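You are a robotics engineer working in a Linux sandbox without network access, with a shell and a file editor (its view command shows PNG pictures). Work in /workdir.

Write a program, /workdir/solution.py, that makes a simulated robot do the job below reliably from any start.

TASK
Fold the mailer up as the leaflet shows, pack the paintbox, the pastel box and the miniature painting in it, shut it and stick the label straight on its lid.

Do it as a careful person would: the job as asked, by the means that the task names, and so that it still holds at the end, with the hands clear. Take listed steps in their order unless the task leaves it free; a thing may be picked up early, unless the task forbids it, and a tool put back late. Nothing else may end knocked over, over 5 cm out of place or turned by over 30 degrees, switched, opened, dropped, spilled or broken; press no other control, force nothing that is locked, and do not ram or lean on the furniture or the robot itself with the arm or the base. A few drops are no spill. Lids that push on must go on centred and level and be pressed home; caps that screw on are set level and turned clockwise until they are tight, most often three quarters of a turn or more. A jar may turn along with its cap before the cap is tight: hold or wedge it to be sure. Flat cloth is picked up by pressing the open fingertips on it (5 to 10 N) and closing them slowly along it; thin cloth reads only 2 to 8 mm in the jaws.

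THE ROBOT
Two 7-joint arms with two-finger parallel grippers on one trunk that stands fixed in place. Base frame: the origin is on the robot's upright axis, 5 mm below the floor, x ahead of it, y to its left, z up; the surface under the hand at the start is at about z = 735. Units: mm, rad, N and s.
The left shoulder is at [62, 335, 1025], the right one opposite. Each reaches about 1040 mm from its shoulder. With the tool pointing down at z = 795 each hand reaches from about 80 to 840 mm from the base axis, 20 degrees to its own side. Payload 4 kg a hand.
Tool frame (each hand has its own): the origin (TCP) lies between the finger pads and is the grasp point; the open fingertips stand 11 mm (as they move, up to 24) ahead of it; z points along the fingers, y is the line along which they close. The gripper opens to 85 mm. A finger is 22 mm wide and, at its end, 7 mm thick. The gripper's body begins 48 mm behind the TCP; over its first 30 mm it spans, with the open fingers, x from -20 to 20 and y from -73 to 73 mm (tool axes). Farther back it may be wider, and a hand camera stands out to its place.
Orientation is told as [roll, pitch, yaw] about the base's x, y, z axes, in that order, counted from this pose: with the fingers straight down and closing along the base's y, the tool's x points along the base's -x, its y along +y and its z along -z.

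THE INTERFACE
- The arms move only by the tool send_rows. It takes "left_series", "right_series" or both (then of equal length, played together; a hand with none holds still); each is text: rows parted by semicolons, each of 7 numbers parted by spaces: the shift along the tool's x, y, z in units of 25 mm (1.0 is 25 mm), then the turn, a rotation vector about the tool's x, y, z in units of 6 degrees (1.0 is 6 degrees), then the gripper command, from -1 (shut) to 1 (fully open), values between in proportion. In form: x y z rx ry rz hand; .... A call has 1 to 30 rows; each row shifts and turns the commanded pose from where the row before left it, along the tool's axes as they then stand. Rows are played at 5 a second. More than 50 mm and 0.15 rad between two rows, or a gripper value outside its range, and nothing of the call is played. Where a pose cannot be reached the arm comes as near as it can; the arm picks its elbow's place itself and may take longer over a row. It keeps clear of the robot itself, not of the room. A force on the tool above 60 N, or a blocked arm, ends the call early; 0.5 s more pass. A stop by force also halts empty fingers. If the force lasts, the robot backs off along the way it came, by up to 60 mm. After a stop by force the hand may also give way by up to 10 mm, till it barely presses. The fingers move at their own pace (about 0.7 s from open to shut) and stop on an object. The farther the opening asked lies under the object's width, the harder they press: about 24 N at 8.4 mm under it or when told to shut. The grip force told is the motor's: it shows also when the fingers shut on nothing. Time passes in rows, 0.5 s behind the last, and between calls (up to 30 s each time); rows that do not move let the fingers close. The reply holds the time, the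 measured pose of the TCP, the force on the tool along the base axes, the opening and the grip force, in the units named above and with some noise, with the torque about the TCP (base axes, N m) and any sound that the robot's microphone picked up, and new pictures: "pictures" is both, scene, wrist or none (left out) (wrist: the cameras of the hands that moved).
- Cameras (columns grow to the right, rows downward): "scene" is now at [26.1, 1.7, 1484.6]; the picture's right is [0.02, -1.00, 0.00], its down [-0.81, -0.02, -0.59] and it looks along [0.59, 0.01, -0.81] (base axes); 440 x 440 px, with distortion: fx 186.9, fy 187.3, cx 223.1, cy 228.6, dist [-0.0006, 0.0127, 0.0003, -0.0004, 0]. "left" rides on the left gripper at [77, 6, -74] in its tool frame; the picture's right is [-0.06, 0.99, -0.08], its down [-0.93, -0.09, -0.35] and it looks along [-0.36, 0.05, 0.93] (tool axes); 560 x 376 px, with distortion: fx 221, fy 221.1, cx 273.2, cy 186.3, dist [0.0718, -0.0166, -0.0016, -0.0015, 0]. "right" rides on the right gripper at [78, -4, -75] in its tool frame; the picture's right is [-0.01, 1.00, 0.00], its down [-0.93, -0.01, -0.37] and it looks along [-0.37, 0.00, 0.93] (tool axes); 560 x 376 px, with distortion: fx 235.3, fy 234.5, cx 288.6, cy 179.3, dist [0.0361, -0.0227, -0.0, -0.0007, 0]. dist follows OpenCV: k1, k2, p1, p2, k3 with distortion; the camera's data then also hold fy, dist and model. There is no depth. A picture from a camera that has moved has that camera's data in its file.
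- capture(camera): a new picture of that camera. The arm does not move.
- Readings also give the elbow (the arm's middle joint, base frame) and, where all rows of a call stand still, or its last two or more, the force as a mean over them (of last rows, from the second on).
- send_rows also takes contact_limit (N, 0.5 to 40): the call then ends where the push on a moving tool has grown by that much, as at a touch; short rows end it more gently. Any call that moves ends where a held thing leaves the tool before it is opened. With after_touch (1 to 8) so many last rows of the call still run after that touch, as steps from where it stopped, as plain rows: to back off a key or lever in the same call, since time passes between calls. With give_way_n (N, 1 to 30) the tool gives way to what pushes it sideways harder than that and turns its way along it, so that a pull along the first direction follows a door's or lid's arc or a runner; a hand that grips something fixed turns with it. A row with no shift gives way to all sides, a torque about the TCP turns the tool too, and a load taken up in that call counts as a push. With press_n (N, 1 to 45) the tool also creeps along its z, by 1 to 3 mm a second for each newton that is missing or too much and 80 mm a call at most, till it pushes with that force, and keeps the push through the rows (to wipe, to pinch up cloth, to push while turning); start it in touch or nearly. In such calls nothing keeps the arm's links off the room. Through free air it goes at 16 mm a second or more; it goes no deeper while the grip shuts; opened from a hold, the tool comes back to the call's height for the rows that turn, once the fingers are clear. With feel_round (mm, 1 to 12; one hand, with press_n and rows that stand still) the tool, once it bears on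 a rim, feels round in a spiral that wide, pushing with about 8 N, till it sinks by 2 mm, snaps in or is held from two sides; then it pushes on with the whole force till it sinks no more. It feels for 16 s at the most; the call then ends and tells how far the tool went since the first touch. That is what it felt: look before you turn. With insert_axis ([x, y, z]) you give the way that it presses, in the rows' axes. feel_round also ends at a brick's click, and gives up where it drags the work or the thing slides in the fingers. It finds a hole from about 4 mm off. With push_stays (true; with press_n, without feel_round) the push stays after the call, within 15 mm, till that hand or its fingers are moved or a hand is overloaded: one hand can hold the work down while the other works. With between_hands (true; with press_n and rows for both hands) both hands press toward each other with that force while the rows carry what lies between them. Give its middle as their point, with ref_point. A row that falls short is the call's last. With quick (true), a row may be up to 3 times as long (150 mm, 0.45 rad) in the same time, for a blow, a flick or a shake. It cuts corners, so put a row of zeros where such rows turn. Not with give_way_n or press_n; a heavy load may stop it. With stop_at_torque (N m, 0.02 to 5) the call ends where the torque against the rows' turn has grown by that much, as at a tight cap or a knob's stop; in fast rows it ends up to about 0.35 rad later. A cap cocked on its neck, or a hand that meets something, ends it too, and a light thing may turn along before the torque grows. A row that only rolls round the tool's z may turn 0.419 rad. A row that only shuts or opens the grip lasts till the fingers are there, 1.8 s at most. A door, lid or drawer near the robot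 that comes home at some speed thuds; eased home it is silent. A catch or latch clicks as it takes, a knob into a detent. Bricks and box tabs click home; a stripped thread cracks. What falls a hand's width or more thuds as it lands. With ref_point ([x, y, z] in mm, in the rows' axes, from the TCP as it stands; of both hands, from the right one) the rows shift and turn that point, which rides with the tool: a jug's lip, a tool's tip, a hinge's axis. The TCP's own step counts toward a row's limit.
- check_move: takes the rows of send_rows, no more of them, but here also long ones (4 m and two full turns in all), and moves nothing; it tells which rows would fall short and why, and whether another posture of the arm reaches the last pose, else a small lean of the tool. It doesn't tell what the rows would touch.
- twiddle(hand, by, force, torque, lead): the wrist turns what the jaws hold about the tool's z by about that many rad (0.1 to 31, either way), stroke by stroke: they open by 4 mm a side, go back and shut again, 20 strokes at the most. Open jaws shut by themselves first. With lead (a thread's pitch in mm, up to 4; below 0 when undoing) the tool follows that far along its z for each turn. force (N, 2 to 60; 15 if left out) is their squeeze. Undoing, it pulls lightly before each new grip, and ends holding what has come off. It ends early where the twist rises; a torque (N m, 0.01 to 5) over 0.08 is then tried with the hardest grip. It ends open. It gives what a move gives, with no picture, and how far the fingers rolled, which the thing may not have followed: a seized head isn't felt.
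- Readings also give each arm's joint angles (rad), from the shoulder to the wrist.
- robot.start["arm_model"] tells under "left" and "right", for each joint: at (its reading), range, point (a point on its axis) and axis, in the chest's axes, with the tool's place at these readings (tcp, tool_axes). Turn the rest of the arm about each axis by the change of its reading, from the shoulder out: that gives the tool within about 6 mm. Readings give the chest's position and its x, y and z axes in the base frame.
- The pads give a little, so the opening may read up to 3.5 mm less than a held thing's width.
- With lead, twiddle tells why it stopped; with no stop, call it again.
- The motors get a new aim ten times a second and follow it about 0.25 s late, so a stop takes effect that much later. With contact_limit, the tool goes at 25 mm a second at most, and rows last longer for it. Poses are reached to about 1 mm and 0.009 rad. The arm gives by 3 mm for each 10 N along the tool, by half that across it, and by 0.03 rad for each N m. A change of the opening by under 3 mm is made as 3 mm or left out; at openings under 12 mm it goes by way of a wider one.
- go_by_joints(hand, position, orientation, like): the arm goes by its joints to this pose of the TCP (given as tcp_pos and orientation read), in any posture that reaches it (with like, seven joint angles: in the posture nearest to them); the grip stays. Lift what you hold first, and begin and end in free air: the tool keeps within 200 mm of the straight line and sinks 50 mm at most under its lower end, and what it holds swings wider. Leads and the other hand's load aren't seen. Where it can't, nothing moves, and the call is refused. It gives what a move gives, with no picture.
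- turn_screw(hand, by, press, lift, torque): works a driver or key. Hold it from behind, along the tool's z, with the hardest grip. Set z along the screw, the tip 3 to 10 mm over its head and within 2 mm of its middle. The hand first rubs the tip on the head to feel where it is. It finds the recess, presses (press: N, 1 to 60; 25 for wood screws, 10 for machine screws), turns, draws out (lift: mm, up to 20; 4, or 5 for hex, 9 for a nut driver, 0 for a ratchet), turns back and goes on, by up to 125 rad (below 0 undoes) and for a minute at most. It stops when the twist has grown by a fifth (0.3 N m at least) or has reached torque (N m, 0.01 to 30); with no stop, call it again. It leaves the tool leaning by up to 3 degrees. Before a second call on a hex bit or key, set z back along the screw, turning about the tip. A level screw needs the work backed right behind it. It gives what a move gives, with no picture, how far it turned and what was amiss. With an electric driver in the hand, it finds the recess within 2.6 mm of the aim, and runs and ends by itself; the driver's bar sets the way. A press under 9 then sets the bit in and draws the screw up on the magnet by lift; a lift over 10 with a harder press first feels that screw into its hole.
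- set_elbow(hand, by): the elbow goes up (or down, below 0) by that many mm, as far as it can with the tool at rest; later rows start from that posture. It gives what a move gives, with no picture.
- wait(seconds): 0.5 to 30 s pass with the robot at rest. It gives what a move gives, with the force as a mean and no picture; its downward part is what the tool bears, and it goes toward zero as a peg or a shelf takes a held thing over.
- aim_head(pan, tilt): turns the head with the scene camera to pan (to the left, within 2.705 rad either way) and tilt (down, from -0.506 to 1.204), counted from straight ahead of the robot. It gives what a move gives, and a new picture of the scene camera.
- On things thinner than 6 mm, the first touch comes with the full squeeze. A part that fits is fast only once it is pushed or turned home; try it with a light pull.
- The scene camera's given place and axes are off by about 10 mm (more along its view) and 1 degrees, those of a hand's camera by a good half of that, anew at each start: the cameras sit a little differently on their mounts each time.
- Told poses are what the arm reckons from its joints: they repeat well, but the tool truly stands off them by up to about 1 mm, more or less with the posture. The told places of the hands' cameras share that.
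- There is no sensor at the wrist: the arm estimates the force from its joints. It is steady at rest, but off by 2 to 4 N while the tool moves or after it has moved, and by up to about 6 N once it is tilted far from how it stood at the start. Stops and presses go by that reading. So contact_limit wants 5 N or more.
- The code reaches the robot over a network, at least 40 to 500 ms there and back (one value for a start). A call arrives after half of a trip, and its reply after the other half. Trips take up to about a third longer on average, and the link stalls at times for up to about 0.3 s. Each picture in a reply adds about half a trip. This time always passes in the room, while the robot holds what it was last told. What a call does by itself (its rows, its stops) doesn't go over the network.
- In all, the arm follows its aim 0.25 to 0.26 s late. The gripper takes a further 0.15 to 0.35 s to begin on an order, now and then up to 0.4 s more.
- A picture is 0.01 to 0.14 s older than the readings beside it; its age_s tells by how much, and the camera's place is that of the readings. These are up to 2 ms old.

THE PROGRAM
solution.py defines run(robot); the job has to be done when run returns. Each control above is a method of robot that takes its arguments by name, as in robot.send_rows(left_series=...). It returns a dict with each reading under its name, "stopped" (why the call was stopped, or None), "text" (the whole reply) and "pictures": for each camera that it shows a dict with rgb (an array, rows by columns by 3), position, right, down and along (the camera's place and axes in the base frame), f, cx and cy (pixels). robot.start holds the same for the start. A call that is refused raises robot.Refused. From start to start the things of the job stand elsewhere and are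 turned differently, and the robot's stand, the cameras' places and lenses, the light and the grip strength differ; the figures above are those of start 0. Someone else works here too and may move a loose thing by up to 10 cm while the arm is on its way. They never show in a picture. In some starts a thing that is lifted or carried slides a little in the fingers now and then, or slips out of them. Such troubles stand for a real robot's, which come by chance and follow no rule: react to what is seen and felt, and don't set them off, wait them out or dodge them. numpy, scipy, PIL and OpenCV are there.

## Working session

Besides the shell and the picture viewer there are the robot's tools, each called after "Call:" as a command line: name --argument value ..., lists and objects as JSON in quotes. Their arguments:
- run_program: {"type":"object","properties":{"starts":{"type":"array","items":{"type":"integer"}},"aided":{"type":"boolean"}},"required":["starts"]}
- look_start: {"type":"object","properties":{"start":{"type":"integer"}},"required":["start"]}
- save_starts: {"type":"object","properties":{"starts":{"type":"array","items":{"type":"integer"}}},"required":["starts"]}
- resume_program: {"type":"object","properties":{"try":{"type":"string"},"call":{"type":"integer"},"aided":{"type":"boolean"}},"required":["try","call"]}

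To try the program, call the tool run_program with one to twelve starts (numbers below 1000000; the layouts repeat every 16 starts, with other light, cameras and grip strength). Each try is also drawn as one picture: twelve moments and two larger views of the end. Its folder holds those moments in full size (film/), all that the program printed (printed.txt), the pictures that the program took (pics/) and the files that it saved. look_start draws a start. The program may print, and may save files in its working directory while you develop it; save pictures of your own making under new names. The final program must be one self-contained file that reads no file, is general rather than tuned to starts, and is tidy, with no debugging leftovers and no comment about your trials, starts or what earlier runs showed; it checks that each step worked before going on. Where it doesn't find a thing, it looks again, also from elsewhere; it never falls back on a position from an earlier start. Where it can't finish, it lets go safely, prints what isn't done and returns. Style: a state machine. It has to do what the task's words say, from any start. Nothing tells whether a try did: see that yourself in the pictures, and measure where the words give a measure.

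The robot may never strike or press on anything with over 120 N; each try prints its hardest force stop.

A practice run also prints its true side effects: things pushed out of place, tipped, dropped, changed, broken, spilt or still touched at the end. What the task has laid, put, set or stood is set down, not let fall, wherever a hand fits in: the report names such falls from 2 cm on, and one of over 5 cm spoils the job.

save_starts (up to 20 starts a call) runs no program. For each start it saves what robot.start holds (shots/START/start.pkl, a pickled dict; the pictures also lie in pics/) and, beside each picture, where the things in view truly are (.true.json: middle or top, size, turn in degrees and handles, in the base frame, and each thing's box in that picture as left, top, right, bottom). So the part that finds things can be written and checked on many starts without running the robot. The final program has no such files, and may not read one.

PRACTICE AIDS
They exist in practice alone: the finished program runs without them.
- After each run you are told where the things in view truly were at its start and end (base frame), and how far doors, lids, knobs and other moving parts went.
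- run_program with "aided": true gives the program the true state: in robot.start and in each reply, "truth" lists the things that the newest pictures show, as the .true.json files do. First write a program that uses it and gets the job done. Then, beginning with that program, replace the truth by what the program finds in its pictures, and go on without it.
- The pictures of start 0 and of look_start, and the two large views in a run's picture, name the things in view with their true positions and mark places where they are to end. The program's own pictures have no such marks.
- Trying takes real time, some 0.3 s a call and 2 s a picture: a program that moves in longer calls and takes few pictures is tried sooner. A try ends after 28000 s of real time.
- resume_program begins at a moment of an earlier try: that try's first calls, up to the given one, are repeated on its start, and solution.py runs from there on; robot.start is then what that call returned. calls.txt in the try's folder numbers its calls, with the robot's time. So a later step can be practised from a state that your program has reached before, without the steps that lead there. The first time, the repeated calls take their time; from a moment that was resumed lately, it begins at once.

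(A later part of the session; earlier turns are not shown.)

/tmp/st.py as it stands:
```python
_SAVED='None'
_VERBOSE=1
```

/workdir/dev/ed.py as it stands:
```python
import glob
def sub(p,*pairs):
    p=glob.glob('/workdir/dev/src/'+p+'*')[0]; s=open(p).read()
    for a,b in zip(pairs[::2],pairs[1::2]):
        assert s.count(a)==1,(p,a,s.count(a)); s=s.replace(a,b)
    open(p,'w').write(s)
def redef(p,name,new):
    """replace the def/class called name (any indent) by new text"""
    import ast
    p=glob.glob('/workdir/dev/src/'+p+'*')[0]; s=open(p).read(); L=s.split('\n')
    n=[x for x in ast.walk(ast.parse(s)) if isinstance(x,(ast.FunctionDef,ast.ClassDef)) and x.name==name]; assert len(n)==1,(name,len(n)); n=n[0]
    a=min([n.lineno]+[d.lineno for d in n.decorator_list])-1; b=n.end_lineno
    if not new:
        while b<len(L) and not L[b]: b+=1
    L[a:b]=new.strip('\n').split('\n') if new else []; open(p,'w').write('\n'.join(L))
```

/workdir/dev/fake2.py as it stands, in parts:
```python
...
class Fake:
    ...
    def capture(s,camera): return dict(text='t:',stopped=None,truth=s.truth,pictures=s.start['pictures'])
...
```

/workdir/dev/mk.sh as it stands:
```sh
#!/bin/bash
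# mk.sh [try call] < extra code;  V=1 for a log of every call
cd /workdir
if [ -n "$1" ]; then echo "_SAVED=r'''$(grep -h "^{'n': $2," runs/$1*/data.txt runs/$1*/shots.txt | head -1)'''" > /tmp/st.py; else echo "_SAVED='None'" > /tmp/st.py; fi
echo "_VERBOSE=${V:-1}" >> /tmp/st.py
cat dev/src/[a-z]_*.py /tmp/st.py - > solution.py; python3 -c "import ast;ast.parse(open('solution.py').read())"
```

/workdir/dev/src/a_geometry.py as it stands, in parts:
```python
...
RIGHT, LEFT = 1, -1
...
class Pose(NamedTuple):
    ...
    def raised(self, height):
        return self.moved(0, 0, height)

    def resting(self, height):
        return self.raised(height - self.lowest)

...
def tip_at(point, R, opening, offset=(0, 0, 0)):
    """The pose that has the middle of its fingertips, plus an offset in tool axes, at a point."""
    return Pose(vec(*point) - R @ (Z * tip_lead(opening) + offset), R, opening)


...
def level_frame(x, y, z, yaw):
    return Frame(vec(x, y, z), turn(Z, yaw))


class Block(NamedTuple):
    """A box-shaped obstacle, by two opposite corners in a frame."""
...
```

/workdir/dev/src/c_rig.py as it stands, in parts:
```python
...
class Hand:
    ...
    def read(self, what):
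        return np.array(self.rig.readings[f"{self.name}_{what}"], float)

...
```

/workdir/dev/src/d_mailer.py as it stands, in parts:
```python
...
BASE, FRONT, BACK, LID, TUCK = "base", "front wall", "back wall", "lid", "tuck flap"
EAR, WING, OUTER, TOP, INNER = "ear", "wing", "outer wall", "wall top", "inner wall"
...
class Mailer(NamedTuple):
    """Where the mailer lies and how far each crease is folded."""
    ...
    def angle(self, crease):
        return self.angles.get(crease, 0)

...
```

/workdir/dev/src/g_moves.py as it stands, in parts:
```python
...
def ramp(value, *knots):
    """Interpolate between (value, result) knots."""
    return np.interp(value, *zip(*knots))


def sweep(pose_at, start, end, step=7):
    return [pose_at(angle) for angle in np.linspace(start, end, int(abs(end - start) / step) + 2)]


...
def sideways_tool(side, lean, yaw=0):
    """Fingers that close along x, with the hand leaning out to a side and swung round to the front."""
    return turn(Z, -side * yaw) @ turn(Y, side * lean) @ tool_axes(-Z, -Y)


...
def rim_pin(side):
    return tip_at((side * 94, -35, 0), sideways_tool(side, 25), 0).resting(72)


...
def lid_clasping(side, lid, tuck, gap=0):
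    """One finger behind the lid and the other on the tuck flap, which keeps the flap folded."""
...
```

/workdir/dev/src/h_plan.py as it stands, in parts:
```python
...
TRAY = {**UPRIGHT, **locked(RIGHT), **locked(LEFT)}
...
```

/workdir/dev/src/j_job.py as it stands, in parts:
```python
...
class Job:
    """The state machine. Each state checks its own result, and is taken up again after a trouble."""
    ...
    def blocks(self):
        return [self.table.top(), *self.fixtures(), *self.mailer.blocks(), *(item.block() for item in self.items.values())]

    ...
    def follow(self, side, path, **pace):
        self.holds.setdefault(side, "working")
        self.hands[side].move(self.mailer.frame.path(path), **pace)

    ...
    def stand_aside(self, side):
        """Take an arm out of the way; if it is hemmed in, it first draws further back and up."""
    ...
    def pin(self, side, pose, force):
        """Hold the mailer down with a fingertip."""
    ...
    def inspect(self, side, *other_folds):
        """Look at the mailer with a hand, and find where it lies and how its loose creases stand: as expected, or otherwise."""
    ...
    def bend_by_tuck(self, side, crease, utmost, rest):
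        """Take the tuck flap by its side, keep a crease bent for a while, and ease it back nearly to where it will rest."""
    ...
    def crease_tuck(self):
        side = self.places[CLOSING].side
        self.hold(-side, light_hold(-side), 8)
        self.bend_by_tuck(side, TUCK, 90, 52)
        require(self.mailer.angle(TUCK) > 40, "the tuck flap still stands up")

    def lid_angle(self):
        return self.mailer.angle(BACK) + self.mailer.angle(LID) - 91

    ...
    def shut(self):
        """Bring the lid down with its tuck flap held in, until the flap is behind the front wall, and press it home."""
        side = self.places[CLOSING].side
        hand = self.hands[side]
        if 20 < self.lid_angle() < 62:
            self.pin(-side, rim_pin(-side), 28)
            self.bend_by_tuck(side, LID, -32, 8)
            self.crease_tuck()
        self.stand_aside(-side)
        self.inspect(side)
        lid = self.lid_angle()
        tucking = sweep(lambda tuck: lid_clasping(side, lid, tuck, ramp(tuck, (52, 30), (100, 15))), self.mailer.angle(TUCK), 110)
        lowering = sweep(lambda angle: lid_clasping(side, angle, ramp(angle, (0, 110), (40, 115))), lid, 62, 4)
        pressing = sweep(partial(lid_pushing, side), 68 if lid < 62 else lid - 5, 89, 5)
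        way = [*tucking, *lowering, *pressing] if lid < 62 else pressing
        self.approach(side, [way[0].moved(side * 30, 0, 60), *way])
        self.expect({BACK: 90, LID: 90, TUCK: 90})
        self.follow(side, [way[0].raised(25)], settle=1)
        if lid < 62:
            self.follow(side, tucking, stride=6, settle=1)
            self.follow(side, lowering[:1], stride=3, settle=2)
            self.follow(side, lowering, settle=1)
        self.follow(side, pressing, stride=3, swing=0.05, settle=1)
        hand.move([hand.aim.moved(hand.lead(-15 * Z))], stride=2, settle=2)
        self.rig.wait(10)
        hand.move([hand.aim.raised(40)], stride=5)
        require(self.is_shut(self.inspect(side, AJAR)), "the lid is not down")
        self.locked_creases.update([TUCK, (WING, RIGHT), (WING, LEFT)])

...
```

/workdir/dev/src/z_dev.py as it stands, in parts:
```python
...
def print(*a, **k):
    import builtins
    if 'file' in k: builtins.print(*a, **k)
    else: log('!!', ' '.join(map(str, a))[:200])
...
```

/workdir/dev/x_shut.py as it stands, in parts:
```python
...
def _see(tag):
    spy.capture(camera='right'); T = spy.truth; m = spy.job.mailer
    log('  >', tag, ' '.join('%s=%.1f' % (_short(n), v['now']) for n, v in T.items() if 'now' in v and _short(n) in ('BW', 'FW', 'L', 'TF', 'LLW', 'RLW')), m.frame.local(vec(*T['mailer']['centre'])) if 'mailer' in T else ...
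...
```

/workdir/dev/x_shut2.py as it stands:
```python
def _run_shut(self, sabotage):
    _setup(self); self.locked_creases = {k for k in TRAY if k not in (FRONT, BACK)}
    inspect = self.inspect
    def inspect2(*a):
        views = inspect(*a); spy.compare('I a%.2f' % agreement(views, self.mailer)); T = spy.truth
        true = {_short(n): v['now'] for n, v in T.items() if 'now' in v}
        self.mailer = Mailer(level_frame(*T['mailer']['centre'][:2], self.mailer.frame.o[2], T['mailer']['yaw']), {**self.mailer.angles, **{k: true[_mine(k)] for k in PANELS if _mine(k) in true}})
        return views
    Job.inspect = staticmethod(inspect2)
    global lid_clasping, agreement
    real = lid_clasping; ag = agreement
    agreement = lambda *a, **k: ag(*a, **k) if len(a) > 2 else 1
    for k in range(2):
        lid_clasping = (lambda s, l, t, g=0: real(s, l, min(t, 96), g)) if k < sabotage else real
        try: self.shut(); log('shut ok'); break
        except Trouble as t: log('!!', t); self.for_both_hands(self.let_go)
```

Call:
resume_program --try "045_start15" --call 306 --aided true

```text
start 15: the program ran to its end; ended at 836 s after 93 calls; force stops 0; side effects: none; picture: runs/070_start15/film.png
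truly, at the start (base frame, mm): mailer middle [397.0, -26.0, 728.0], turned -89.0 degrees; paintbox middle [585.0, 221.0, 734.0], turned -107.0 degrees; mailer inside top [401.0, -26.0, 729.0], turned -89.0 degrees; pastel box middle [474.0, 366.0, 734.0], turned -70.0 degrees; miniature painting middle [643.0, 422.0, 735.0], turned 37.0 degrees; label middle [447.0, -392.0, 801.0], turned -101.0 degrees; mailer left inner wall middle [394.0, 183.0, 728.0], turned to 0.0 degrees (shut 90.0, open 0.0); leaflet middle [837.0, 313.0, 859.0], turned -89.0 degrees; mailer left lid wing middle [579.0, 90.0, 728.0], turned to 0.0 degrees (shut 90.0, open 0.0); mailer left back ear middle [486.0, 96.0, 728.0], turned to 0.0 degrees (shut 90.0, open 0.0); mailer left wall top middle [394.0, 146.0, 728.0], turned to 0.0 degrees (shut 90.0, open 0.0); mailer back wall middle [490.0, -25.0, 728.0], turned to -0.0 degrees (shut 90.0, open 0.0); mailer right back ear middle [490.0, -145.0, 728.0], turned to 0.0 degrees (shut 90.0, open 0.0); mailer right outer wall middle [399.0, -160.0, 728.0], turned to -0.0 degrees (shut 90.0, open 0.0); mailer left outer wall middle [395.0, 107.0, 728.0], turned to -0.0 degrees (shut 90.0, open 0.0); mailer lid middle [581.0, -23.0, 728.0], turned to -0.0 degrees (shut 90.0, open 0.0)
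truly, at the end (base frame, mm): mailer middle [521.0, -7.0, 728.0], turned -92.0 degrees; paintbox middle [518.0, -5.0, 770.0], turned -100.0 degrees; label middle [447.0, -392.0, 801.0], turned -101.0 degrees; mailer tuck flap middle [453.0, -5.0, 860.0], turned to 35.1 degrees (shut 90.0, open 0.0); mailer left lid wing middle [519.0, 79.0, 807.0], turned to 92.3 degrees (shut 90.0, open 0.0); mailer left wall top middle [524.0, 88.0, 798.0], turned to 91.7 degrees (shut 90.0, open 0.0); mailer lid middle [531.0, -7.0, 829.0], turned to 54.8 degrees (shut 90.0, open 0.0); mailer left outer wall middle [525.0, 91.0, 763.0], turned to 89.6 degrees (shut 90.0, open 0.0); mailer front wall middle [464.0, -5.0, 762.0], turned to 90.9 degrees (shut 90.0, open 0.0); mailer back wall middle [578.0, -9.0, 763.0], turned to 91.1 degrees (shut 90.0, open 0.0); mailer right wall top middle [517.0, -102.0, 798.0], turned to 92.5 degrees (shut 90.0, open 0.0); leaflet middle [837.0, 313.0, 859.0], turned -89.0 degrees
truly, parts that move: mailer left inner wall turns from 90 (shut) to 0 (open) degrees: 0 at the start, 0 to 87.7 on the way, 87.7 at the end; mailer left lid wing turns from 90 (shut) to 0 (open) degrees: 0 at the start, 0 to 92.5 on the way, 92.3 at the end; mailer left back ear turns from 90 (shut) to 0 (open) degrees: 0 at the start, 0 to 0 on the way, 0 at the end; mailer left wall top turns from 90 (shut) to 0 (open) degrees: 0 at the start, 0 to 91.8 on the way, 91.7 at the end; mailer back wall turns from 90 (shut) to 0 (open) degrees: -0 at the start, -0 to 91.1 on the way, 91.1 at the end; mailer right back ear turns from 90 (shut) to 0 (open) degrees: 0 at the start, 0 to 89.5 on the way, 89.5 at the end; mailer right outer wall turns from 90 (shut) to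 0 (open) degrees: -0 at the start, -0 to 90.4 on the way, 89.6 at the end; mailer left outer wall turns from 90 (shut) to 0 (open) degrees: -0 at the start, -0 to 89.6 on the way, 89.6 at the end
```

```bash
cd /workdir && sed 's/  */ /g;s/follow:[0-9]*//;s/ min\[.*//' runs/070_start15/log.txt | grep -v 'reach:\|look:\|stand_aside\|withdraw' | cut -c1-150 | tail -45
```

```text
 I a1.00 #14 [488. -15.] -87.1 err[2. 2.9 0.4] 0.1 tilt0 BW=89(89) FW=89(89) LLW=93(92) RLW=93(92) TF=53(52)
 .16 t650 s  l[-39.8 56. 224.5] F[ 0 0 -3] g68.4 s0.05
 .17 t654 s  l[-39.7 43.4 170.1] F[0 0 1] g65.4 s0.23
 .18 t656 s  l[-39.4 36.5 172.6] F[-1 2 1] g50.9 s0.23
 .19 t661 s  l[-39.3 -34.6 94. ] F[ 0 -2 3] g57.4 s0.41
 .20 t664 s  l[-39.2 -34.2 79.4] F[-1 1 3] g59.7 s0.46
 .21 t667 s shut:2276 l[-39.1 -31.5 76. ] F[1 4 9] g62.3 s0.47
 .22 t678 w shut:2277
 .23 t680 s shut:2278 l[-40.9 -36.7 107.8] F[-1 -1 -2] g59.3 s0.44
 I a1.00 #33 [501. -15.] -86.7 err[0.4 3.2 0.4] 0.7 tilt0 BW=90(91) FW=92(91) L=55(55) LLW=96(92) RLW=90(92) TF=40(42)
!! the lid is not down
 .37 t708 s  r[ 94. -34.7 80.4] F[0 1 0] g0.0 s0.35
 .38 t709 s  r[ 94.1 -34.9 73.9] F[0 1 1] g0.0 s0.35
 .39 t711 s pin:1759 r[ 94.5 -35. 73. ] F[ 1 1 16] g0.0 s0.35
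 I a1.00 #45 [501. -13.] -86.5 err[1.3 2.7 0.4] 0.5 tilt0 BW=91(91) FW=90(91) L=55(55) LLW=92(92) RLW=92(92) TF=41(43)
 .48 t732 s  l[-62.6 -78.8 129.2] F[1 0 0] g50.2 s0.24
 .49 t735 s bend_by_tuck:2233 l[-59.6 -77.3 128.9] F[ 1 1 -2] g2.7 s0.24
 .50 t738 s  l[-59.4 37.3 216.7] F[-1 -2 -3] g4.9 s0.54
 .51 t746 w bend_by_tuck:2235
 .52 t748 s  l[-62.3 -17.5 195.2] F[-4 1 -2] g3.4 s0.28
 .53 t750 s bend_by_tuck:2237 l[-60.2 -19.1 196.1] F[ 0 1 -2] g30.0 s0.28
 .54 t752 s  l[-147.1 -39.4 205.9] F[ 3 1 -2] g30.0 s0.25
 I a1.00 #60 [507. -5.] -90.3 err[2. 2.6 0.4] 0.3 tilt0 BW=89(89) FW=91(90) L=27(26) LLW=94(92) RLW=91(92) TF=37(36)
 I a1.00 #70 [507. -4.] -90.4 err[2.8 2.7 0.4] 0.4 tilt0 BW=89(89) FW=91(90) L=27(26) LLW=94(92) RLW=91(92) TF=37(36)
 .76 t791 s  l[-39.6 -0.3 213.8] F[ 0 0 -1] g63.8 s0.36
 .77 t796 s  l[-39.6 9.4 135.6] F[-1 -3 1] g70.7 s0.51
 .78 t798 s  l[-39.8 3.5 134.2] F[-1 1 -1] g53.6 s0.51
 .79 t801 s  l[-39.3 -22.5 90.1] F[-2 -2 0] g54.0 s0.58
 .80 t805 s  l[-39.3 -36.1 78.8] F[-1 0 2] g58.5 s0.77
 .81 t807 s shut:2276 l[-39.3 -32.8 75.5] F[ 0 4 10] g62.3 s0.79
 .82 t818 w shut:2277
 .83 t821 s shut:2278 l[-40.7 -37.4 108.6] F[-1 -1 -3] g59.3 s0.72
 I a1.00 #93 [518. -6.] -92.3 err[0.6 2.8 0.4] 0.3 tilt0 BW=91(91) FW=92(91) L=55(55) LLW=94(92) RLW=90(92) TF=33(35)
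!! the lid is not down
end #93 t835 real 58395..58641 cpu 16
```

```bash
cd /workdir && cat > /tmp/e.py <<'E'
exec(open('/workdir/dev/ed.py').read())
sub('j','''        if 44 < self.lid_angle() < 62:
            self.pin(-side, rim_pin(-side), 20)
            self.bend_by_tuck(side, LID, -5, 25)
''','''        if 20 < self.lid_angle() < 62:
            self.pin(-side, rim_pin(-side), 28)
            self.bend_by_tuck(side, LID, -32, 8)
            self.crease_tuck()
''')
E
python3 /tmp/e.py; (cat dev/x_shut.py dev/x_shut2.py; echo 'def _main(self, saved): _run_shut(self, 1)') | dev/mk.sh
```

```text
(no output)
```

Call:
resume_program --try "045_start15" --call 306 --aided true

```text
start 15: the program ran to its end; ended at 898 s after 121 calls; force stops 0; side effects: none; picture: runs/071_start15/film.png
truly, at the start (base frame, mm): mailer middle [397.0, -26.0, 728.0], turned -89.0 degrees; paintbox middle [585.0, 221.0, 734.0], turned -107.0 degrees; mailer inside top [401.0, -26.0, 729.0], turned -89.0 degrees; pastel box middle [474.0, 366.0, 734.0], turned -70.0 degrees; miniature painting middle [643.0, 422.0, 735.0], turned 37.0 degrees; label middle [447.0, -392.0, 801.0], turned -101.0 degrees; mailer left inner wall middle [394.0, 183.0, 728.0], turned to 0.0 degrees (shut 90.0, open 0.0); leaflet middle [837.0, 313.0, 859.0], turned -89.0 degrees; mailer left lid wing middle [579.0, 90.0, 728.0], turned to 0.0 degrees (shut 90.0, open 0.0); mailer left back ear middle [486.0, 96.0, 728.0], turned to 0.0 degrees (shut 90.0, open 0.0); mailer left wall top middle [394.0, 146.0, 728.0], turned to 0.0 degrees (shut 90.0, open 0.0); mailer back wall middle [490.0, -25.0, 728.0], turned to -0.0 degrees (shut 90.0, open 0.0); mailer right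 back ear middle [490.0, -145.0, 728.0], turned to 0.0 degrees (shut 90.0, open 0.0); mailer right outer wall middle [399.0, -160.0, 728.0], turned to -0.0 degrees (shut 90.0, open 0.0); mailer left outer wall middle [395.0, 107.0, 728.0], turned to -0.0 degrees (shut 90.0, open 0.0); mailer lid middle [581.0, -23.0, 728.0], turned to -0.0 degrees (shut 90.0, open 0.0)
truly, at the end (base frame, mm): mailer middle [518.0, -5.0, 728.0], turned -87.0 degrees; paintbox middle [506.0, -4.0, 770.0], turned -89.0 degrees; label middle [447.0, -392.0, 801.0], turned -101.0 degrees; mailer left lid wing middle [510.0, 81.0, 808.0], turned to 92.3 degrees (shut 90.0, open 0.0); mailer tuck flap middle [452.0, -8.0, 854.0], turned to 46.3 degrees (shut 90.0, open 0.0); mailer left wall top middle [514.0, 91.0, 798.0], turned to 91.7 degrees (shut 90.0, open 0.0); mailer lid middle [528.0, -4.0, 829.0], turned to 54.5 degrees (shut 90.0, open 0.0); mailer left outer wall middle [514.0, 94.0, 763.0], turned to 89.6 degrees (shut 90.0, open 0.0); mailer front wall middle [462.0, -7.0, 762.0], turned to 90.9 degrees (shut 90.0, open 0.0); mailer back wall middle [575.0, -2.0, 763.0], turned to 91.1 degrees (shut 90.0, open 0.0); mailer right wall top middle [523.0, -100.0, 798.0], turned to 91.6 degrees (shut 90.0, open 0.0)
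truly, parts that move: mailer left inner wall turns from 90 (shut) to 0 (open) degrees: 0 at the start, 0 to 87.7 on the way, 87.7 at the end; mailer left lid wing turns from 90 (shut) to 0 (open) degrees: 0 at the start, 0 to 92.5 on the way, 92.3 at the end; mailer left back ear turns from 90 (shut) to 0 (open) degrees: 0 at the start, 0 to 0 on the way, 0 at the end; mailer left wall top turns from 90 (shut) to 0 (open) degrees: 0 at the start, 0 to 91.8 on the way, 91.7 at the end; mailer back wall turns from 90 (shut) to 0 (open) degrees: -0 at the start, -0 to 91.1 on the way, 91.1 at the end; mailer right back ear turns from 90 (shut) to 0 (open) degrees: 0 at the start, 0 to 89.7 on the way, 89.5 at the end; mailer right outer wall turns from 90 (shut) to 0 (open) degrees: -0 at the start, -0 to 90.3 on the way, 89.6 at the end; mailer left outer wall turns from 90 (shut) to 0 (open) degrees: -0 at the start, -0 to 89.6 on the way, 89.6 at the end
```

```bash
cd /workdir && sed 's/  */ /g;s/follow:[0-9]*//;s/ min\[.*//' runs/071_start15/log.txt | grep -v 'reach:\|look:\|stand_aside\|withdraw' | cut -c1-150 | tail -36
```

```text
 .37 t712 s  r[ 93.2 -35.5 79.6] F[-1 0 0] g0.0 s0.36
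 .38 t713 s  r[ 93.4 -34.5 74.1] F[0 1 0] g0.0 s0.36
 .39 t715 s pin:1759 r[ 93.4 -34.6 72.8] F[ 0 2 23] g0.0 s0.36
 I a1.00 #45 [498. -11.] -86.3 err[1.5 3.1 0.4] 0.3 tilt0 BW=90(91) FW=91(91) L=55(54) LLW=96(92) RLW=92(92) TF=42(43)
 .48 t736 s  l[-64.5 -76.9 129.1] F[ 2 0 -4] g49.8 s0.23
 .49 t739 s bend_by_tuck:2233 l[-61.5 -76.2 128.7] F[ 0 -1 -2] g3.0 s0.24
 .50 t743 s  l[-58.8 105.3 212.6] F[3 2 3] g4.2 s0.86
 .51 t751 w bend_by_tuck:2235
 .52 t753 s  l[-63.6 25.6 213.3] F[-1 0 -1] g3.0 s0.46
 .53 t757 s bend_by_tuck:2237 l[-65.1 25.3 213.1] F[ 2 0 -3] g30.0 s0.46
 .54 t758 s  l[-149. 8.5 229.3] F[ 1 -1 -2] g30.0 s0.44
 I a1.00 #60 [500. -6.] -87.9 err[1.1 2.5 0.4] 0.9 tilt0 BW=90(90) FW=91(90) L=2(3) LLW=93(92) RLW=93(92) TF=44(42)
 .66 t780 s  r[ 95.2 -24.8 45.6] F[-1 1 1] g36.1 s0.31
 .67 t783 s hold:1771 r[ 95.2 -24.1 44.6] F[-1 2 1] g9.5 s0.31
 .68 t784 s hold:1773 r[ 95.1 -24. 44.6] F[-1 2 9] g9.5 s0.30
 I a1.00 #74 [500. -5.] -87.7 err[1.7 2.7 0.4] 0.7 tilt0 BW=91(90) FW=91(90) L=2(3) LLW=93(92) RLW=93(92) TF=44(42)
 .76 t796 s  l[-63.4 18.6 212.2] F[ 2 0 -3] g50.9 s0.46
 .77 t799 s bend_by_tuck:2233 l[-60.1 19.3 211.9] F[ 3 1 -3] g2.7 s0.46
 .78 t801 s  l[-60.2 8.1 180.5] F[ 1 -2 -1] g3.0 s0.41
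 .79 t810 w bend_by_tuck:2235
 .80 t812 s  l[-59.9 12.6 201.9] F[ 3 0 -1] g3.0 s0.41
 .81 t814 s bend_by_tuck:2237 l[-60.6 12.8 202.1] F[ 4 1 -3] g30.0 s0.40
 .82 t815 s  l[-147.2 -7.9 213.1] F[ 3 -1 -2] g30.0 s0.38
 I a1.00 #88 [500. -5.] -87.6 err[1.8 3.2 0.4] 0.6 tilt0 BW=90(90) FW=90(90) L=3(4) LLW=93(92) RLW=93(92) TF=55(54)
 I a1.00 #100 [500. -5.] -87.7 err[2.2 3.3 0.4] 0.7 tilt0 BW=90(90) FW=90(90) L=3(4) LLW=93(92) RLW=93(92) TF=54(54)
 .106 t858 s  l[-40. 43.9 222. ] F[ 0 0 -2] g69.9 s0.22
 .107 t862 s  l[-39.6 35.4 157.3] F[-2 -3 3] g64.2 s0.41
 .108 t864 s  l[-39.8 28.5 159.1] F[-1 1 0] g48.3 s0.42
 .109 t868 s  l[-40. -23.5 90.1] F[ 0 -2 1] g54.0 s0.55
 .110 t872 s  l[-39.6 -36.4 79.9] F[0 0 5] g60.0 s1.02
 .111 t875 s shut:2277 l[-39.7 -33.6 76.3] F[1 6 8] g62.7 s1.01
 .112 t886 w shut:2278
 .113 t888 s shut:2279 l[-42.1 -39.1 108.7] F[ 1 0 -1] g59.7 s1.01
 I a1.00 #121 [516. -5.] -87.9 err[0.5 2. 0.4] 0.9 tilt0 BW=90(91) FW=92(91) L=55(54) LLW=94(92) RLW=90(92) TF=44(46)
!! the lid is not down
end #121 t898 real 59492..59901 cpu 23
```

```bash
cd /workdir && sed -n '404,414p' runs/071_start15/calls.txt; grep "^{'n': 100," runs/071_start15/shots.txt | python3 -c "
import sys,re
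s=sys.stdin.read(); i=s.find(\"'mailer': {\"); print(s[i:i+200])"
cat >> dev/x_shut.py <<'E'
def _again(self, lid, tuck):
    f = level_frame(503, -7, 726.08, -87)
    self.mailer = Mailer(f, {**TRAY, BACK: 90, LID: lid, TUCK: tuck, (WING, 1): 92, (WING, -1): 92})
    self.fixtures = lambda: []
    self.blocks = lambda: [Block(level_frame(0, 0, 0, 0), (150, -900, 0), (1200, 900, 726)), Block(level_frame(0, 0, 0, 0), (720, -900, 0), (1200, 900, 1000)), *self.mailer.blocks()]
    spy.capture(camera='scene'); T = spy.truth['mailer']
    self.mailer = self.mailer._replace(frame=level_frame(*T['centre'][:2], 726.08, T['yaw']))
    side = LEFT; hand = self.hands[side]
    tucking = sweep(lambda tuck: lid_clasping(side, lid, tuck, ramp(tuck, (52, 30), (100, 15))), self.mailer.angle(TUCK), 110)
    lowering = sweep(lambda angle: lid_clasping(side, angle, ramp(angle, (0, 110), (40, 115))), lid, 62, 4)
    pressing = sweep(partial(lid_pushing, side), 68, 89, 5)
    self.follow(side, [tucking[0].raised(25)], settle=1)
    self.follow(side, tucking[:5], stride=6, settle=1); _see('t')
    self.follow(side, tucking[5:], stride=6, settle=1); _see('t')
    self.follow(side, lowering[:1], stride=3, settle=2); _see('die')
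    for k in range(0, len(lowering), 2):
        self.follow(side, lowering[k:k+2], settle=1); _see('l%d' % k)
    for k in range(2):
        self.follow(side, pressing[k:k+1], stride=3, settle=1); _see('p%d' % k)
E
(cat dev/x_shut.py; echo 'def _main(self, saved): _again(self, 3, 54)') | dev/mk.sh
```

```text
404 840.5 s send_rows
405 841.8 s wait
406 842.0 s capture
407 845.6 s go_by_joints
408 848.2 s go_by_joints
409 852.6 s go_by_joints
410 855.8 s go_by_joints
411 856.9 s send_rows
412 858.3 s send_rows
413 862.5 s send_rows
414 864.2 s send_rows
'mailer': {'name': 'mailer', 'centre': [503.0, -7.0, 728.0], 'size': [196.0, 115.0, 3.0], 'yaw': -87.0, 'tilt': 0, 'foot_top_z': [726.0, 729.0]}, 'paintbox': {'name': 'paintbox', 'centre': [493.0, -6.
```

Call:
resume_program --try "071_start15" --call 411 --aided true

```text
start 15: the program ran to its end; ended at 884 s after 28 calls; force stops 0; side effects: art box lid is still touched; picture: runs/072_start15/film.png
truly, at the start (base frame, mm): mailer middle [397.0, -26.0, 728.0], turned -89.0 degrees; paintbox middle [585.0, 221.0, 734.0], turned -107.0 degrees; mailer inside top [401.0, -26.0, 729.0], turned -89.0 degrees; pastel box middle [474.0, 366.0, 734.0], turned -70.0 degrees; miniature painting middle [643.0, 422.0, 735.0], turned 37.0 degrees; label middle [447.0, -392.0, 801.0], turned -101.0 degrees; mailer left inner wall middle [394.0, 183.0, 728.0], turned to 0.0 degrees (shut 90.0, open 0.0); leaflet middle [837.0, 313.0, 859.0], turned -89.0 degrees; mailer left lid wing middle [579.0, 90.0, 728.0], turned to 0.0 degrees (shut 90.0, open 0.0); mailer left back ear middle [486.0, 96.0, 728.0], turned to 0.0 degrees (shut 90.0, open 0.0); mailer left wall top middle [394.0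, 146.0, 728.0], turned to 0.0 degrees (shut 90.0, open 0.0); mailer back wall middle [490.0, -25.0, 728.0], turned to -0.0 degrees (shut 90.0, open 0.0); mailer right back ear middle [490.0, -145.0, 728.0], turned to 0.0 degrees (shut 90.0, open 0.0); mailer right outer wall middle [399.0, -160.0, 728.0], turned to -0.0 degrees (shut 90.0, open 0.0); mailer left outer wall middle [395.0, 107.0, 728.0], turned to -0.0 degrees (shut 90.0, open 0.0); mailer lid middle [581.0, -23.0, 728.0], turned to -0.0 degrees (shut 90.0, open 0.0)
truly, at the end (base frame, mm): mailer middle [526.0, -8.0, 728.0], turned -90.0 degrees; paintbox middle [514.0, -6.0, 770.0], turned -92.0 degrees; mailer inside top [530.0, -8.0, 729.0], turned -90.0 degrees; pastel box middle [522.0, -8.0, 754.0], turned 179.0 degrees; miniature painting middle [520.0, -8.0, 738.0], turned -1.0 degrees; label middle [447.0, -392.0, 801.0], turned -101.0 degrees; mailer tuck flap middle [452.0, -8.0, 802.0], turned to 58.5 degrees (shut 90.0, open 0.0); mailer lid middle [528.0, -8.0, 811.0], turned to 75.3 degrees (shut 90.0, open 0.0); mailer front wall middle [469.0, -8.0, 762.0], turned to 89.7 degrees (shut 90.0, open 0.0); mailer left lid wing middle [522.0, 78.0, 786.0], turned to 92.3 degrees (shut 90.0, open 0.0); mailer left wall top middle [527.0, 88.0, 798.0], turned to 91.7 degrees (shut 90.0, open 0.0); mailer left front ear middle [495.0, 88.0, 761.0], turned to 89.5 degrees (shut 90.0, open 0.0); mailer left inner wall middle [527.0, 84.0, 763.0], turned to 87.7 degrees (shut 90.0, open 0.0); mailer left outer wall middle [527.0, 91.0, 763.0], turned to 89.6 degrees (shut 90.0, open 0.0); mailer back wall middle [583.0, -8.0, 763.0], turned to 91.1 degrees (shut 90.0, open 0.0); mailer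 right lid wing middle [522.0, -94.0, 785.0], turned to 92.4 degrees (shut 90.0, open 0.0)
truly, parts that move: mailer left inner wall turns from 90 (shut) to 0 (open) degrees: 0 at the start, 0 to 87.7 on the way, 87.7 at the end; mailer left lid wing turns from 90 (shut) to 0 (open) degrees: 0 at the start, 0 to 92.5 on the way, 92.3 at the end; mailer left back ear turns from 90 (shut) to 0 (open) degrees: 0 at the start, 0 to 0 on the way, 0 at the end; mailer left wall top turns from 90 (shut) to 0 (open) degrees: 0 at the start, 0 to 91.8 on the way, 91.7 at the end; mailer back wall turns from 90 (shut) to 0 (open) degrees: -0 at the start, -0 to 91.1 on the way, 91.1 at the end; mailer right back ear turns from 90 (shut) to 0 (open) degrees: 0 at the start, 0 to 89.8 on the way, 89.5 at the end; mailer right outer wall turns from 90 (shut) to 0 (open) degrees: -0 at the start, -0 to 90.3 on the way, 89.6 at the end; mailer left outer wall turns from 90 (shut) to 0 (open) degrees: -0 at the start, -0 to 89.6 on the way, 89.6 at the end
```

```bash
cd /workdir && sed 's/  */ /g;s/follow:[0-9]*//;s/ .LW=[0-9.]*//g' runs/072_start15/log.txt | cut -c1-120 | tail -32
```

```text
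 .2 t859 s  l[-40.3 43.5 221.1] F[-1 -1 -2] g69.9 s0.23
 .3 t862 s  l[-40.2 37. 178.2] F[ 0 2 -2] g69.9 s0.37
 > t TF=61.2 L=12.7 BW=90.0 FW=89.7 [0. 0. 1.9] 0
 .5 t864 s  l[-39.8 35.3 157.8] F[-2 0 3] g64.2 s0.40
 > t TF=100.4 L=13.0 BW=89.7 FW=89.7 [0. 0. 1.9] 0
 .7 t866 s  l[-39.8 28.7 159.4] F[-3 0 2] g49.8 s0.42
 > die TF=101.7 L=13.6 BW=89.6 FW=89.7 [0. 0. 1.9] 0
 .9 t868 s  l[-40.1 22.9 155.7] F[0 0 2] g49.8 s0.47
 > l0 TF=102.2 L=17.5 BW=89.6 FW=89.7 [0. 0. 1.9] 0
 .11 t870 s  l[-40.3 14. 146.4] F[-1 -2 0] g53.2 s0.57
 > l2 TF=94.7 L=28.0 BW=89.6 FW=89.7 [-0.6 7. 1.9] 0
 .13 t872 s  l[-40. 5.1 137.6] F[0 0 1] g53.2 s0.71
 > l4 TF=90.0 L=36.5 FW=89.7 BW=89.7 [ 0.6 11. 1.9] 0
 .15 t874 s  l[-39.8 -2.5 129.3] F[-1 0 -2] g53.2 s0.92
 > l6 TF=81.1 L=44.4 FW=89.7 BW=90.4 [ 0.9 18. 1.9] 0
 .17 t875 s  l[-39.9 -9. 120.6] F[1 0 1] g52.8 s0.99
 > l8 TF=79.7 L=50.6 FW=89.7 BW=90.8 [ 1. 19. 1.9] 0
 .19 t877 s  l[-39.7 -15.4 110.7] F[-1 -1 2] g52.8 s0.83
 > l10 TF=77.8 L=56.6 FW=89.7 BW=91.1 [ 2.1 20.9 1.9] 0
 .21 t879 s  l[-40. -19.8 100.7] F[-1 -1 1] g52.8 s0.68
 > l12 TF=75.0 L=62.9 FW=89.7 BW=91.1 [ 2.2 22.9 1.9] 0
 .23 t880 s  l[-40.3 -22.9 90.4] F[ 0 -1 1] g52.8 s0.55
 > l14 TF=72.0 L=69.1 FW=89.7 BW=91.1 [ 2.3 24.9 1.9] 0
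 .25 t882 s  l[-39.6 -28. 89.5] F[-1 0 0] g53.2 s0.69
 > p0 TF=58.6 L=72.6 FW=89.7 BW=91.1 [ 2.3 23.9 1.9] 0
 .27 t884 s  l[-39.5 -31.3 86.8] F[1 0 2] g56.2 s0.74
 > p1 TF=58.5 L=75.3 FW=89.7 BW=91.1 [ 2.2 22.9 1.9] 0
end #28 t884 real 60349..60391 cpu 1
```

```bash
cd /workdir && cat > /tmp/e.py <<'E'
exec(open('/workdir/dev/ed.py').read())
sub('j','''            self.crease_tuck()
        self.stand_aside(-side)
        self.inspect(side)
''','''            self.bend_by_tuck(side, TUCK, 90, 52)
        else:
            self.stand_aside(-side)
            self.inspect(side)
''','rim_pin(-side), 28','rim_pin(-side), 32')
sub('g','tip_at((side * 94, -35, 0), sideways_tool(side, 25), 0).resting(72)','tip_at((side * 97, -10, 0), sideways_tool(side, 28), 0).resting(71)')
E
python3 /tmp/e.py; sed -i "s/^    side = LEFT; hand = self.hands\[side\]$/    side = LEFT; hand = self.hands[side]; self.pin(RIGHT, rim_pin(RIGHT), 32); _see('pin')/; s/^    self.follow(side, \[tucking\[0\].raised(25)\], settle=1)/    self.approach(side, [tucking[0].moved(side * 30, 0, 60), *tucking, *lowering, *pressing]); self.follow(side, [tucking[0].raised(25)], settle=1)/; s/^    for k in range(2):/    for k in range(len(pressing)):/" dev/x_shut.py; (cat dev/x_shut.py; echo 'def _main(self, saved): _again(self, 3, 54)') | dev/mk.sh
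```

```text
(no output)
```

Call:
resume_program --try "071_start15" --call 411 --aided true

```text
start 15: the program ran to its end; ended at 905 s after 45 calls; force stops 0; side effects: art box lid is still touched; art box right side is still touched; art box right roll is still touched; picture: runs/073_start15/film.png
truly, at the start (base frame, mm): mailer middle [397.0, -26.0, 728.0], turned -89.0 degrees; paintbox middle [585.0, 221.0, 734.0], turned -107.0 degrees; mailer inside top [401.0, -26.0, 729.0], turned -89.0 degrees; pastel box middle [474.0, 366.0, 734.0], turned -70.0 degrees; miniature painting middle [643.0, 422.0, 735.0], turned 37.0 degrees; label middle [447.0, -392.0, 801.0], turned -101.0 degrees; mailer left inner wall middle [394.0, 183.0, 728.0], turned to 0.0 degrees (shut 90.0, open 0.0); leaflet middle [837.0, 313.0, 859.0], turned -89.0 degrees; mailer left lid wing middle [579.0, 90.0, 728.0], turned to 0.0 degrees (shut 90.0, open 0.0); mailer left back ear middle [486.0, 96.0, 728.0], turned to 0.0 degrees (shut 90.0, open 0.0); mailer left wall top middle [394.0, 146.0, 728.0], turned to 0.0 degrees (shut 90.0, open 0.0); mailer back wall middle [490.0, -25.0, 728.0], turned to -0.0 degrees (shut 90.0, open 0.0); mailer right back ear middle [490.0, -145.0, 728.0], turned to 0.0 degrees (shut 90.0, open 0.0); mailer right outer wall middle [399.0, -160.0, 728.0], turned to -0.0 degrees (shut 90.0, open 0.0); mailer left outer wall middle [395.0, 107.0, 728.0], turned to -0.0 degrees (shut 90.0, open 0.0); mailer lid middle [581.0, -23.0, 728.0], turned to -0.0 degrees (shut 90.0, open 0.0)
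truly, at the end (base frame, mm): mailer middle [500.0, -6.0, 728.0], turned -86.0 degrees; label middle [447.0, -392.0, 801.0], turned -101.0 degrees; mailer right wall top middle [507.0, -101.0, 798.0], turned to 91.6 degrees (shut 90.0, open 0.0); mailer right lid wing middle [506.0, -92.0, 773.0], turned to 92.5 degrees (shut 90.0, open 0.0); mailer lid middle [501.0, -6.0, 799.0], turned to 87.6 degrees (shut 90.0, open 0.0); mailer right outer wall middle [507.0, -104.0, 763.0], turned to 90.0 degrees (shut 90.0, open 0.0); mailer right inner wall middle [506.0, -97.0, 763.0], turned to 87.8 degrees (shut 90.0, open 0.0); mailer right front ear middle [475.0, -103.0, 762.0], turned to 90.0 degrees (shut 90.0, open 0.0); mailer left wall top middle [494.0, 89.0, 798.0], turned to 91.7 degrees (shut 90.0, open 0.0); mailer tuck flap middle [446.0, -10.0, 769.0], turned to 92.0 degrees (shut 90.0, open 0.0); mailer front wall middle [443.0, -10.0, 762.0], turned to 89.4 degrees (shut 90.0, open 0.0); mailer left outer wall middle [494.0, 92.0, 763.0], turned to 89.6 degrees (shut 90.0, open 0.0); mailer back wall middle [557.0, -3.0, 763.0], turned to 91.0 degrees (shut 90.0, open 0.0); label feeder middle [482.0, -399.0, 764.0], turned -101.0 degrees
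truly, parts that move: mailer left inner wall turns from 90 (shut) to 0 (open) degrees: 0 at the start, 0 to 87.7 on the way, 87.7 at the end; mailer left lid wing turns from 90 (shut) to 0 (open) degrees: 0 at the start, 0 to 92.4 on the way, 92.3 at the end; mailer left back ear turns from 90 (shut) to 0 (open) degrees: 0 at the start, 0 to 0 on the way, 0 at the end; mailer left wall top turns from 90 (shut) to 0 (open) degrees: 0 at the start, 0 to 91.7 on the way, 91.7 at the end; mailer back wall turns from 90 (shut) to 0 (open) degrees: -0 at the start, -0 to 91 on the way, 91 at the end; mailer right back ear turns from 90 (shut) to 0 (open) degrees: 0 at the start, 0 to 0 on the way, 0 at the end; mailer right outer wall turns from 90 (shut) to 0 (open) degrees: -0 at the start, -0 to 90.3 on the way, 90 at the end; mailer left outer wall turns from 90 (shut) to 0 (open) degrees: -0 at the start, -0 to 89.6 on the way, 89.6 at the end
```

```bash
cd /workdir && sed 's/  */ /g;s/follow:[0-9]*//;s/ LLW=[0-9.]*//g' runs/073_start15/log.txt | grep -v '^ \.' | cut -c1-120 | tail -32
```

```text
 > pin RLW=92.5 TF=53.5 L=3.5 FW=89.7 BW=90.0 [-0.1 -1. 1.9] 0
 > t RLW=92.5 TF=62.0 L=12.4 FW=89.7 BW=90.0 [-0.1 -1. 1.9] 0
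 > t RLW=92.5 TF=100.3 L=13.5 FW=89.7 BW=89.5 [-0.1 -1. 1.9] 0
 > die RLW=92.5 TF=103.8 L=13.8 FW=89.7 BW=89.3 [-0.1 -1. 1.9] 0
 > l0 RLW=92.5 TF=105.4 L=17.9 FW=89.7 BW=89.3 [-0.1 -1. 1.9] 0
 > l2 RLW=92.5 TF=105.0 L=25.5 FW=89.7 BW=89.3 [-0.1 -1. 1.9] 0
 > l4 RLW=93.0 TF=109.5 L=30.5 FW=89.7 [-0.1 -1. 1.9] 0
 > l6 RLW=92.8 TF=112.4 L=30.4 [-0.1 -1. 1.9] 0
 > l8 RLW=92.5 TF=116.3 L=29.6 [-0.1 -1. 1.9] 0
 # 27 ['stopped in row 3 (left hand): the held thing left the tool; the commanded pose is now the measured one']
 > l10 RLW=92.5 TF=116.6 L=42.5 FW=89.7 [-1.2 -2.9 1.9] 0
 > l12 RLW=92.5 TF=117.7 L=50.3 FW=89.7 [-1.2 -2.9 1.9] 0
 > l14 RLW=92.5 TF=117.4 L=59.0 FW=89.7 [-1.2 -2.9 1.9] 0
 > p0 RLW=92.5 TF=107.7 L=64.3 FW=89.7 [-1.2 -2.9 1.9] 0
 > p1 RLW=92.5 TF=104.9 L=67.9 FW=89.6 [-1.2 -2.9 1.9] 0
 > p2 RLW=92.5 TF=102.7 L=73.0 FW=89.6 [-1.2 -2.9 1.9] 0
 > p3 RLW=92.5 L=78.4 TF=99.5 FW=89.6 [-1.2 -2.9 1.9] 0
 > p4 RLW=92.5 L=82.5 TF=96.5 FW=89.6 [-1.2 -2.9 1.9] 0
 > p5 RLW=92.5 L=87.6 TF=92.0 FW=89.4 [-1.2 -2.9 1.9] 0
end #45 t905 real 60461..60555 cpu 1
```

```bash
cd /workdir && sed -i 's/sideways_tool(side, 28), 0).resting(71)/sideways_tool(side, 31), 0).resting(71)/' dev/src/g_moves.py && sed -i 's/^def _run_shut(self, sabotage):/def _run_shut(self, sabotage, dy=0, dz=0):/; s/_setup(self);/_setup(self, 0, dz);/; s/for k in PANELS if _mine(k) in true}})/for k in PANELS if _mine(k) in true}}).shifted(0, dy, 0)/; s/for k in range(2):/for k in range(1 + sabotage):/' dev/x_shut2.py && (cat dev/x_shut.py dev/x_shut2.py; cat <<'E'
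def _main(self, saved):
    f = self.follow
    def follow(*a, **k): f(*a, **k); _see('')
    Job.follow = staticmethod(follow)
    _run_shut(self, 0, -2.5, 2)
E
) | dev/mk.sh
```

```text
(no output)
```

Call:
resume_program --try "045_start15" --call 306 --aided true

```text
start 15: the program ran to its end; ended at 697 s after 38 calls; force stops 0; side effects: none; picture: runs/074_start15/film.png
truly, at the start (base frame, mm): mailer middle [397.0, -26.0, 728.0], turned -89.0 degrees; paintbox middle [585.0, 221.0, 734.0], turned -107.0 degrees; mailer inside top [401.0, -26.0, 729.0], turned -89.0 degrees; pastel box middle [474.0, 366.0, 734.0], turned -70.0 degrees; miniature painting middle [643.0, 422.0, 735.0], turned 37.0 degrees; label middle [447.0, -392.0, 801.0], turned -101.0 degrees; mailer left inner wall middle [394.0, 183.0, 728.0], turned to 0.0 degrees (shut 90.0, open 0.0); leaflet middle [837.0, 313.0, 859.0], turned -89.0 degrees; mailer left lid wing middle [579.0, 90.0, 728.0], turned to 0.0 degrees (shut 90.0, open 0.0); mailer left back ear middle [486.0, 96.0, 728.0], turned to 0.0 degrees (shut 90.0, open 0.0); mailer left wall top middle [394.0, 146.0, 728.0], turned to 0.0 degrees (shut 90.0, open 0.0); mailer back wall middle [490.0, -25.0, 728.0], turned to -0.0 degrees (shut 90.0, open 0.0); mailer right back ear middle [490.0, -145.0, 728.0], turned to 0.0 degrees (shut 90.0, open 0.0); mailer right outer wall middle [399.0, -160.0, 728.0], turned to -0.0 degrees (shut 90.0, open 0.0); mailer left outer wall middle [395.0, 107.0, 728.0], turned to -0.0 degrees (shut 90.0, open 0.0); mailer lid middle [581.0, -23.0, 728.0], turned to -0.0 degrees (shut 90.0, open 0.0)
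truly, at the end (base frame, mm): label middle [447.0, -392.0, 801.0], turned -101.0 degrees; mailer left wall top middle [486.0, 78.0, 798.0], turned to 91.8 degrees (shut 90.0, open 0.0); mailer left lid wing middle [488.0, 69.0, 769.0], turned to 92.5 degrees (shut 90.0, open 0.0); mailer left outer wall middle [486.0, 82.0, 763.0], turned to 89.6 degrees (shut 90.0, open 0.0); mailer lid middle [492.0, -17.0, 795.0], turned to 91.3 degrees (shut 90.0, open 0.0); mailer front wall middle [434.0, -20.0, 762.0], turned to 89.3 degrees (shut 90.0, open 0.0); mailer tuck flap middle [437.0, -20.0, 761.0], turned to 88.3 degrees (shut 90.0, open 0.0); mailer back wall middle [548.0, -13.0, 763.0], turned to 91.1 degrees (shut 90.0, open 0.0); mailer right wall top middle [498.0, -112.0, 798.0], turned to 92.7 degrees (shut 90.0, open 0.0); mailer right inner wall middle [497.0, -108.0, 763.0], turned to 86.7 degrees (shut 90.0, open 0.0); mailer right outer wall middle [498.0, -115.0, 763.0], turned to 89.6 degrees (shut 90.0, open 0.0)
truly, parts that move: mailer left inner wall turns from 90 (shut) to 0 (open) degrees: 0 at the start, 0 to 87.6 on the way, 87.6 at the end; mailer left lid wing turns from 90 (shut) to 0 (open) degrees: 0 at the start, 0 to 92.5 on the way, 92.5 at the end; mailer left back ear turns from 90 (shut) to 0 (open) degrees: 0 at the start, 0 to 0 on the way, 0 at the end; mailer left wall top turns from 90 (shut) to 0 (open) degrees: 0 at the start, 0 to 91.8 on the way, 91.8 at the end; mailer back wall turns from 90 (shut) to 0 (open) degrees: -0 at the start, -0 to 91.1 on the way, 91.1 at the end; mailer right back ear turns from 90 (shut) to 0 (open) degrees: 0 at the start, 0 to 89.5 on the way, 89.5 at the end; mailer right outer wall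 turns from 90 (shut) to 0 (open) degrees: -0 at the start, -0 to 89.6 on the way, 89.6 at the end; mailer left outer wall turns from 90 (shut) to 0 (open) degrees: -0 at the start, -0 to 89.6 on the way, 89.6 at the end
```

```bash
cd /workdir && sed 's/  */ /g;s/follow:[0-9]*//;s/ LLW=[0-9.]*//g' runs/074_start15/log.txt | grep -v '^ \.' | cut -c1-120 | tail -32
```

```text
 I a1.00 #14 [489. -15.] -87.1 err[ 2.1 2.1 -1.6] 0.1 tilt0 BW=90(89) FW=89(89)(92) RLW=94(92) TF=52(52) min[ 3 0 10] y9
 > TF=51.6 L=-0.3 RLW=92.3 BW=89.2 FW=89.0 [ 0. 2.5 -0.1] 0
 > TF=102.1 L=2.7 RLW=92.3 BW=89.7 FW=89.2 [ 0. 2.5 -0.1] 0
 > TF=100.7 L=3.1 RLW=92.3 BW=89.7 FW=89.2 [ 0.1 3.5 -0.1] 0
 > TF=106.5 L=60.3 FW=89.4 BW=91.1 RLW=92.3 [ 0.2 5.5 -0.1] 0
 > L=84.9 TF=94.4 FW=89.2 BW=91.1 RLW=92.3 [ 0.1 3.5 -0.1] 0
 I a1.00 #38 [489. -17.] -87.0 err[ 0.4 2.7 -1.6] 1.0 tilt0 BW=91(91) FW=89(89) L=89(91)(92) RLW=92(92) TF=90(88) pas[ 1
shut ok
end #38 t697 real 60648..60739 cpu 12
```

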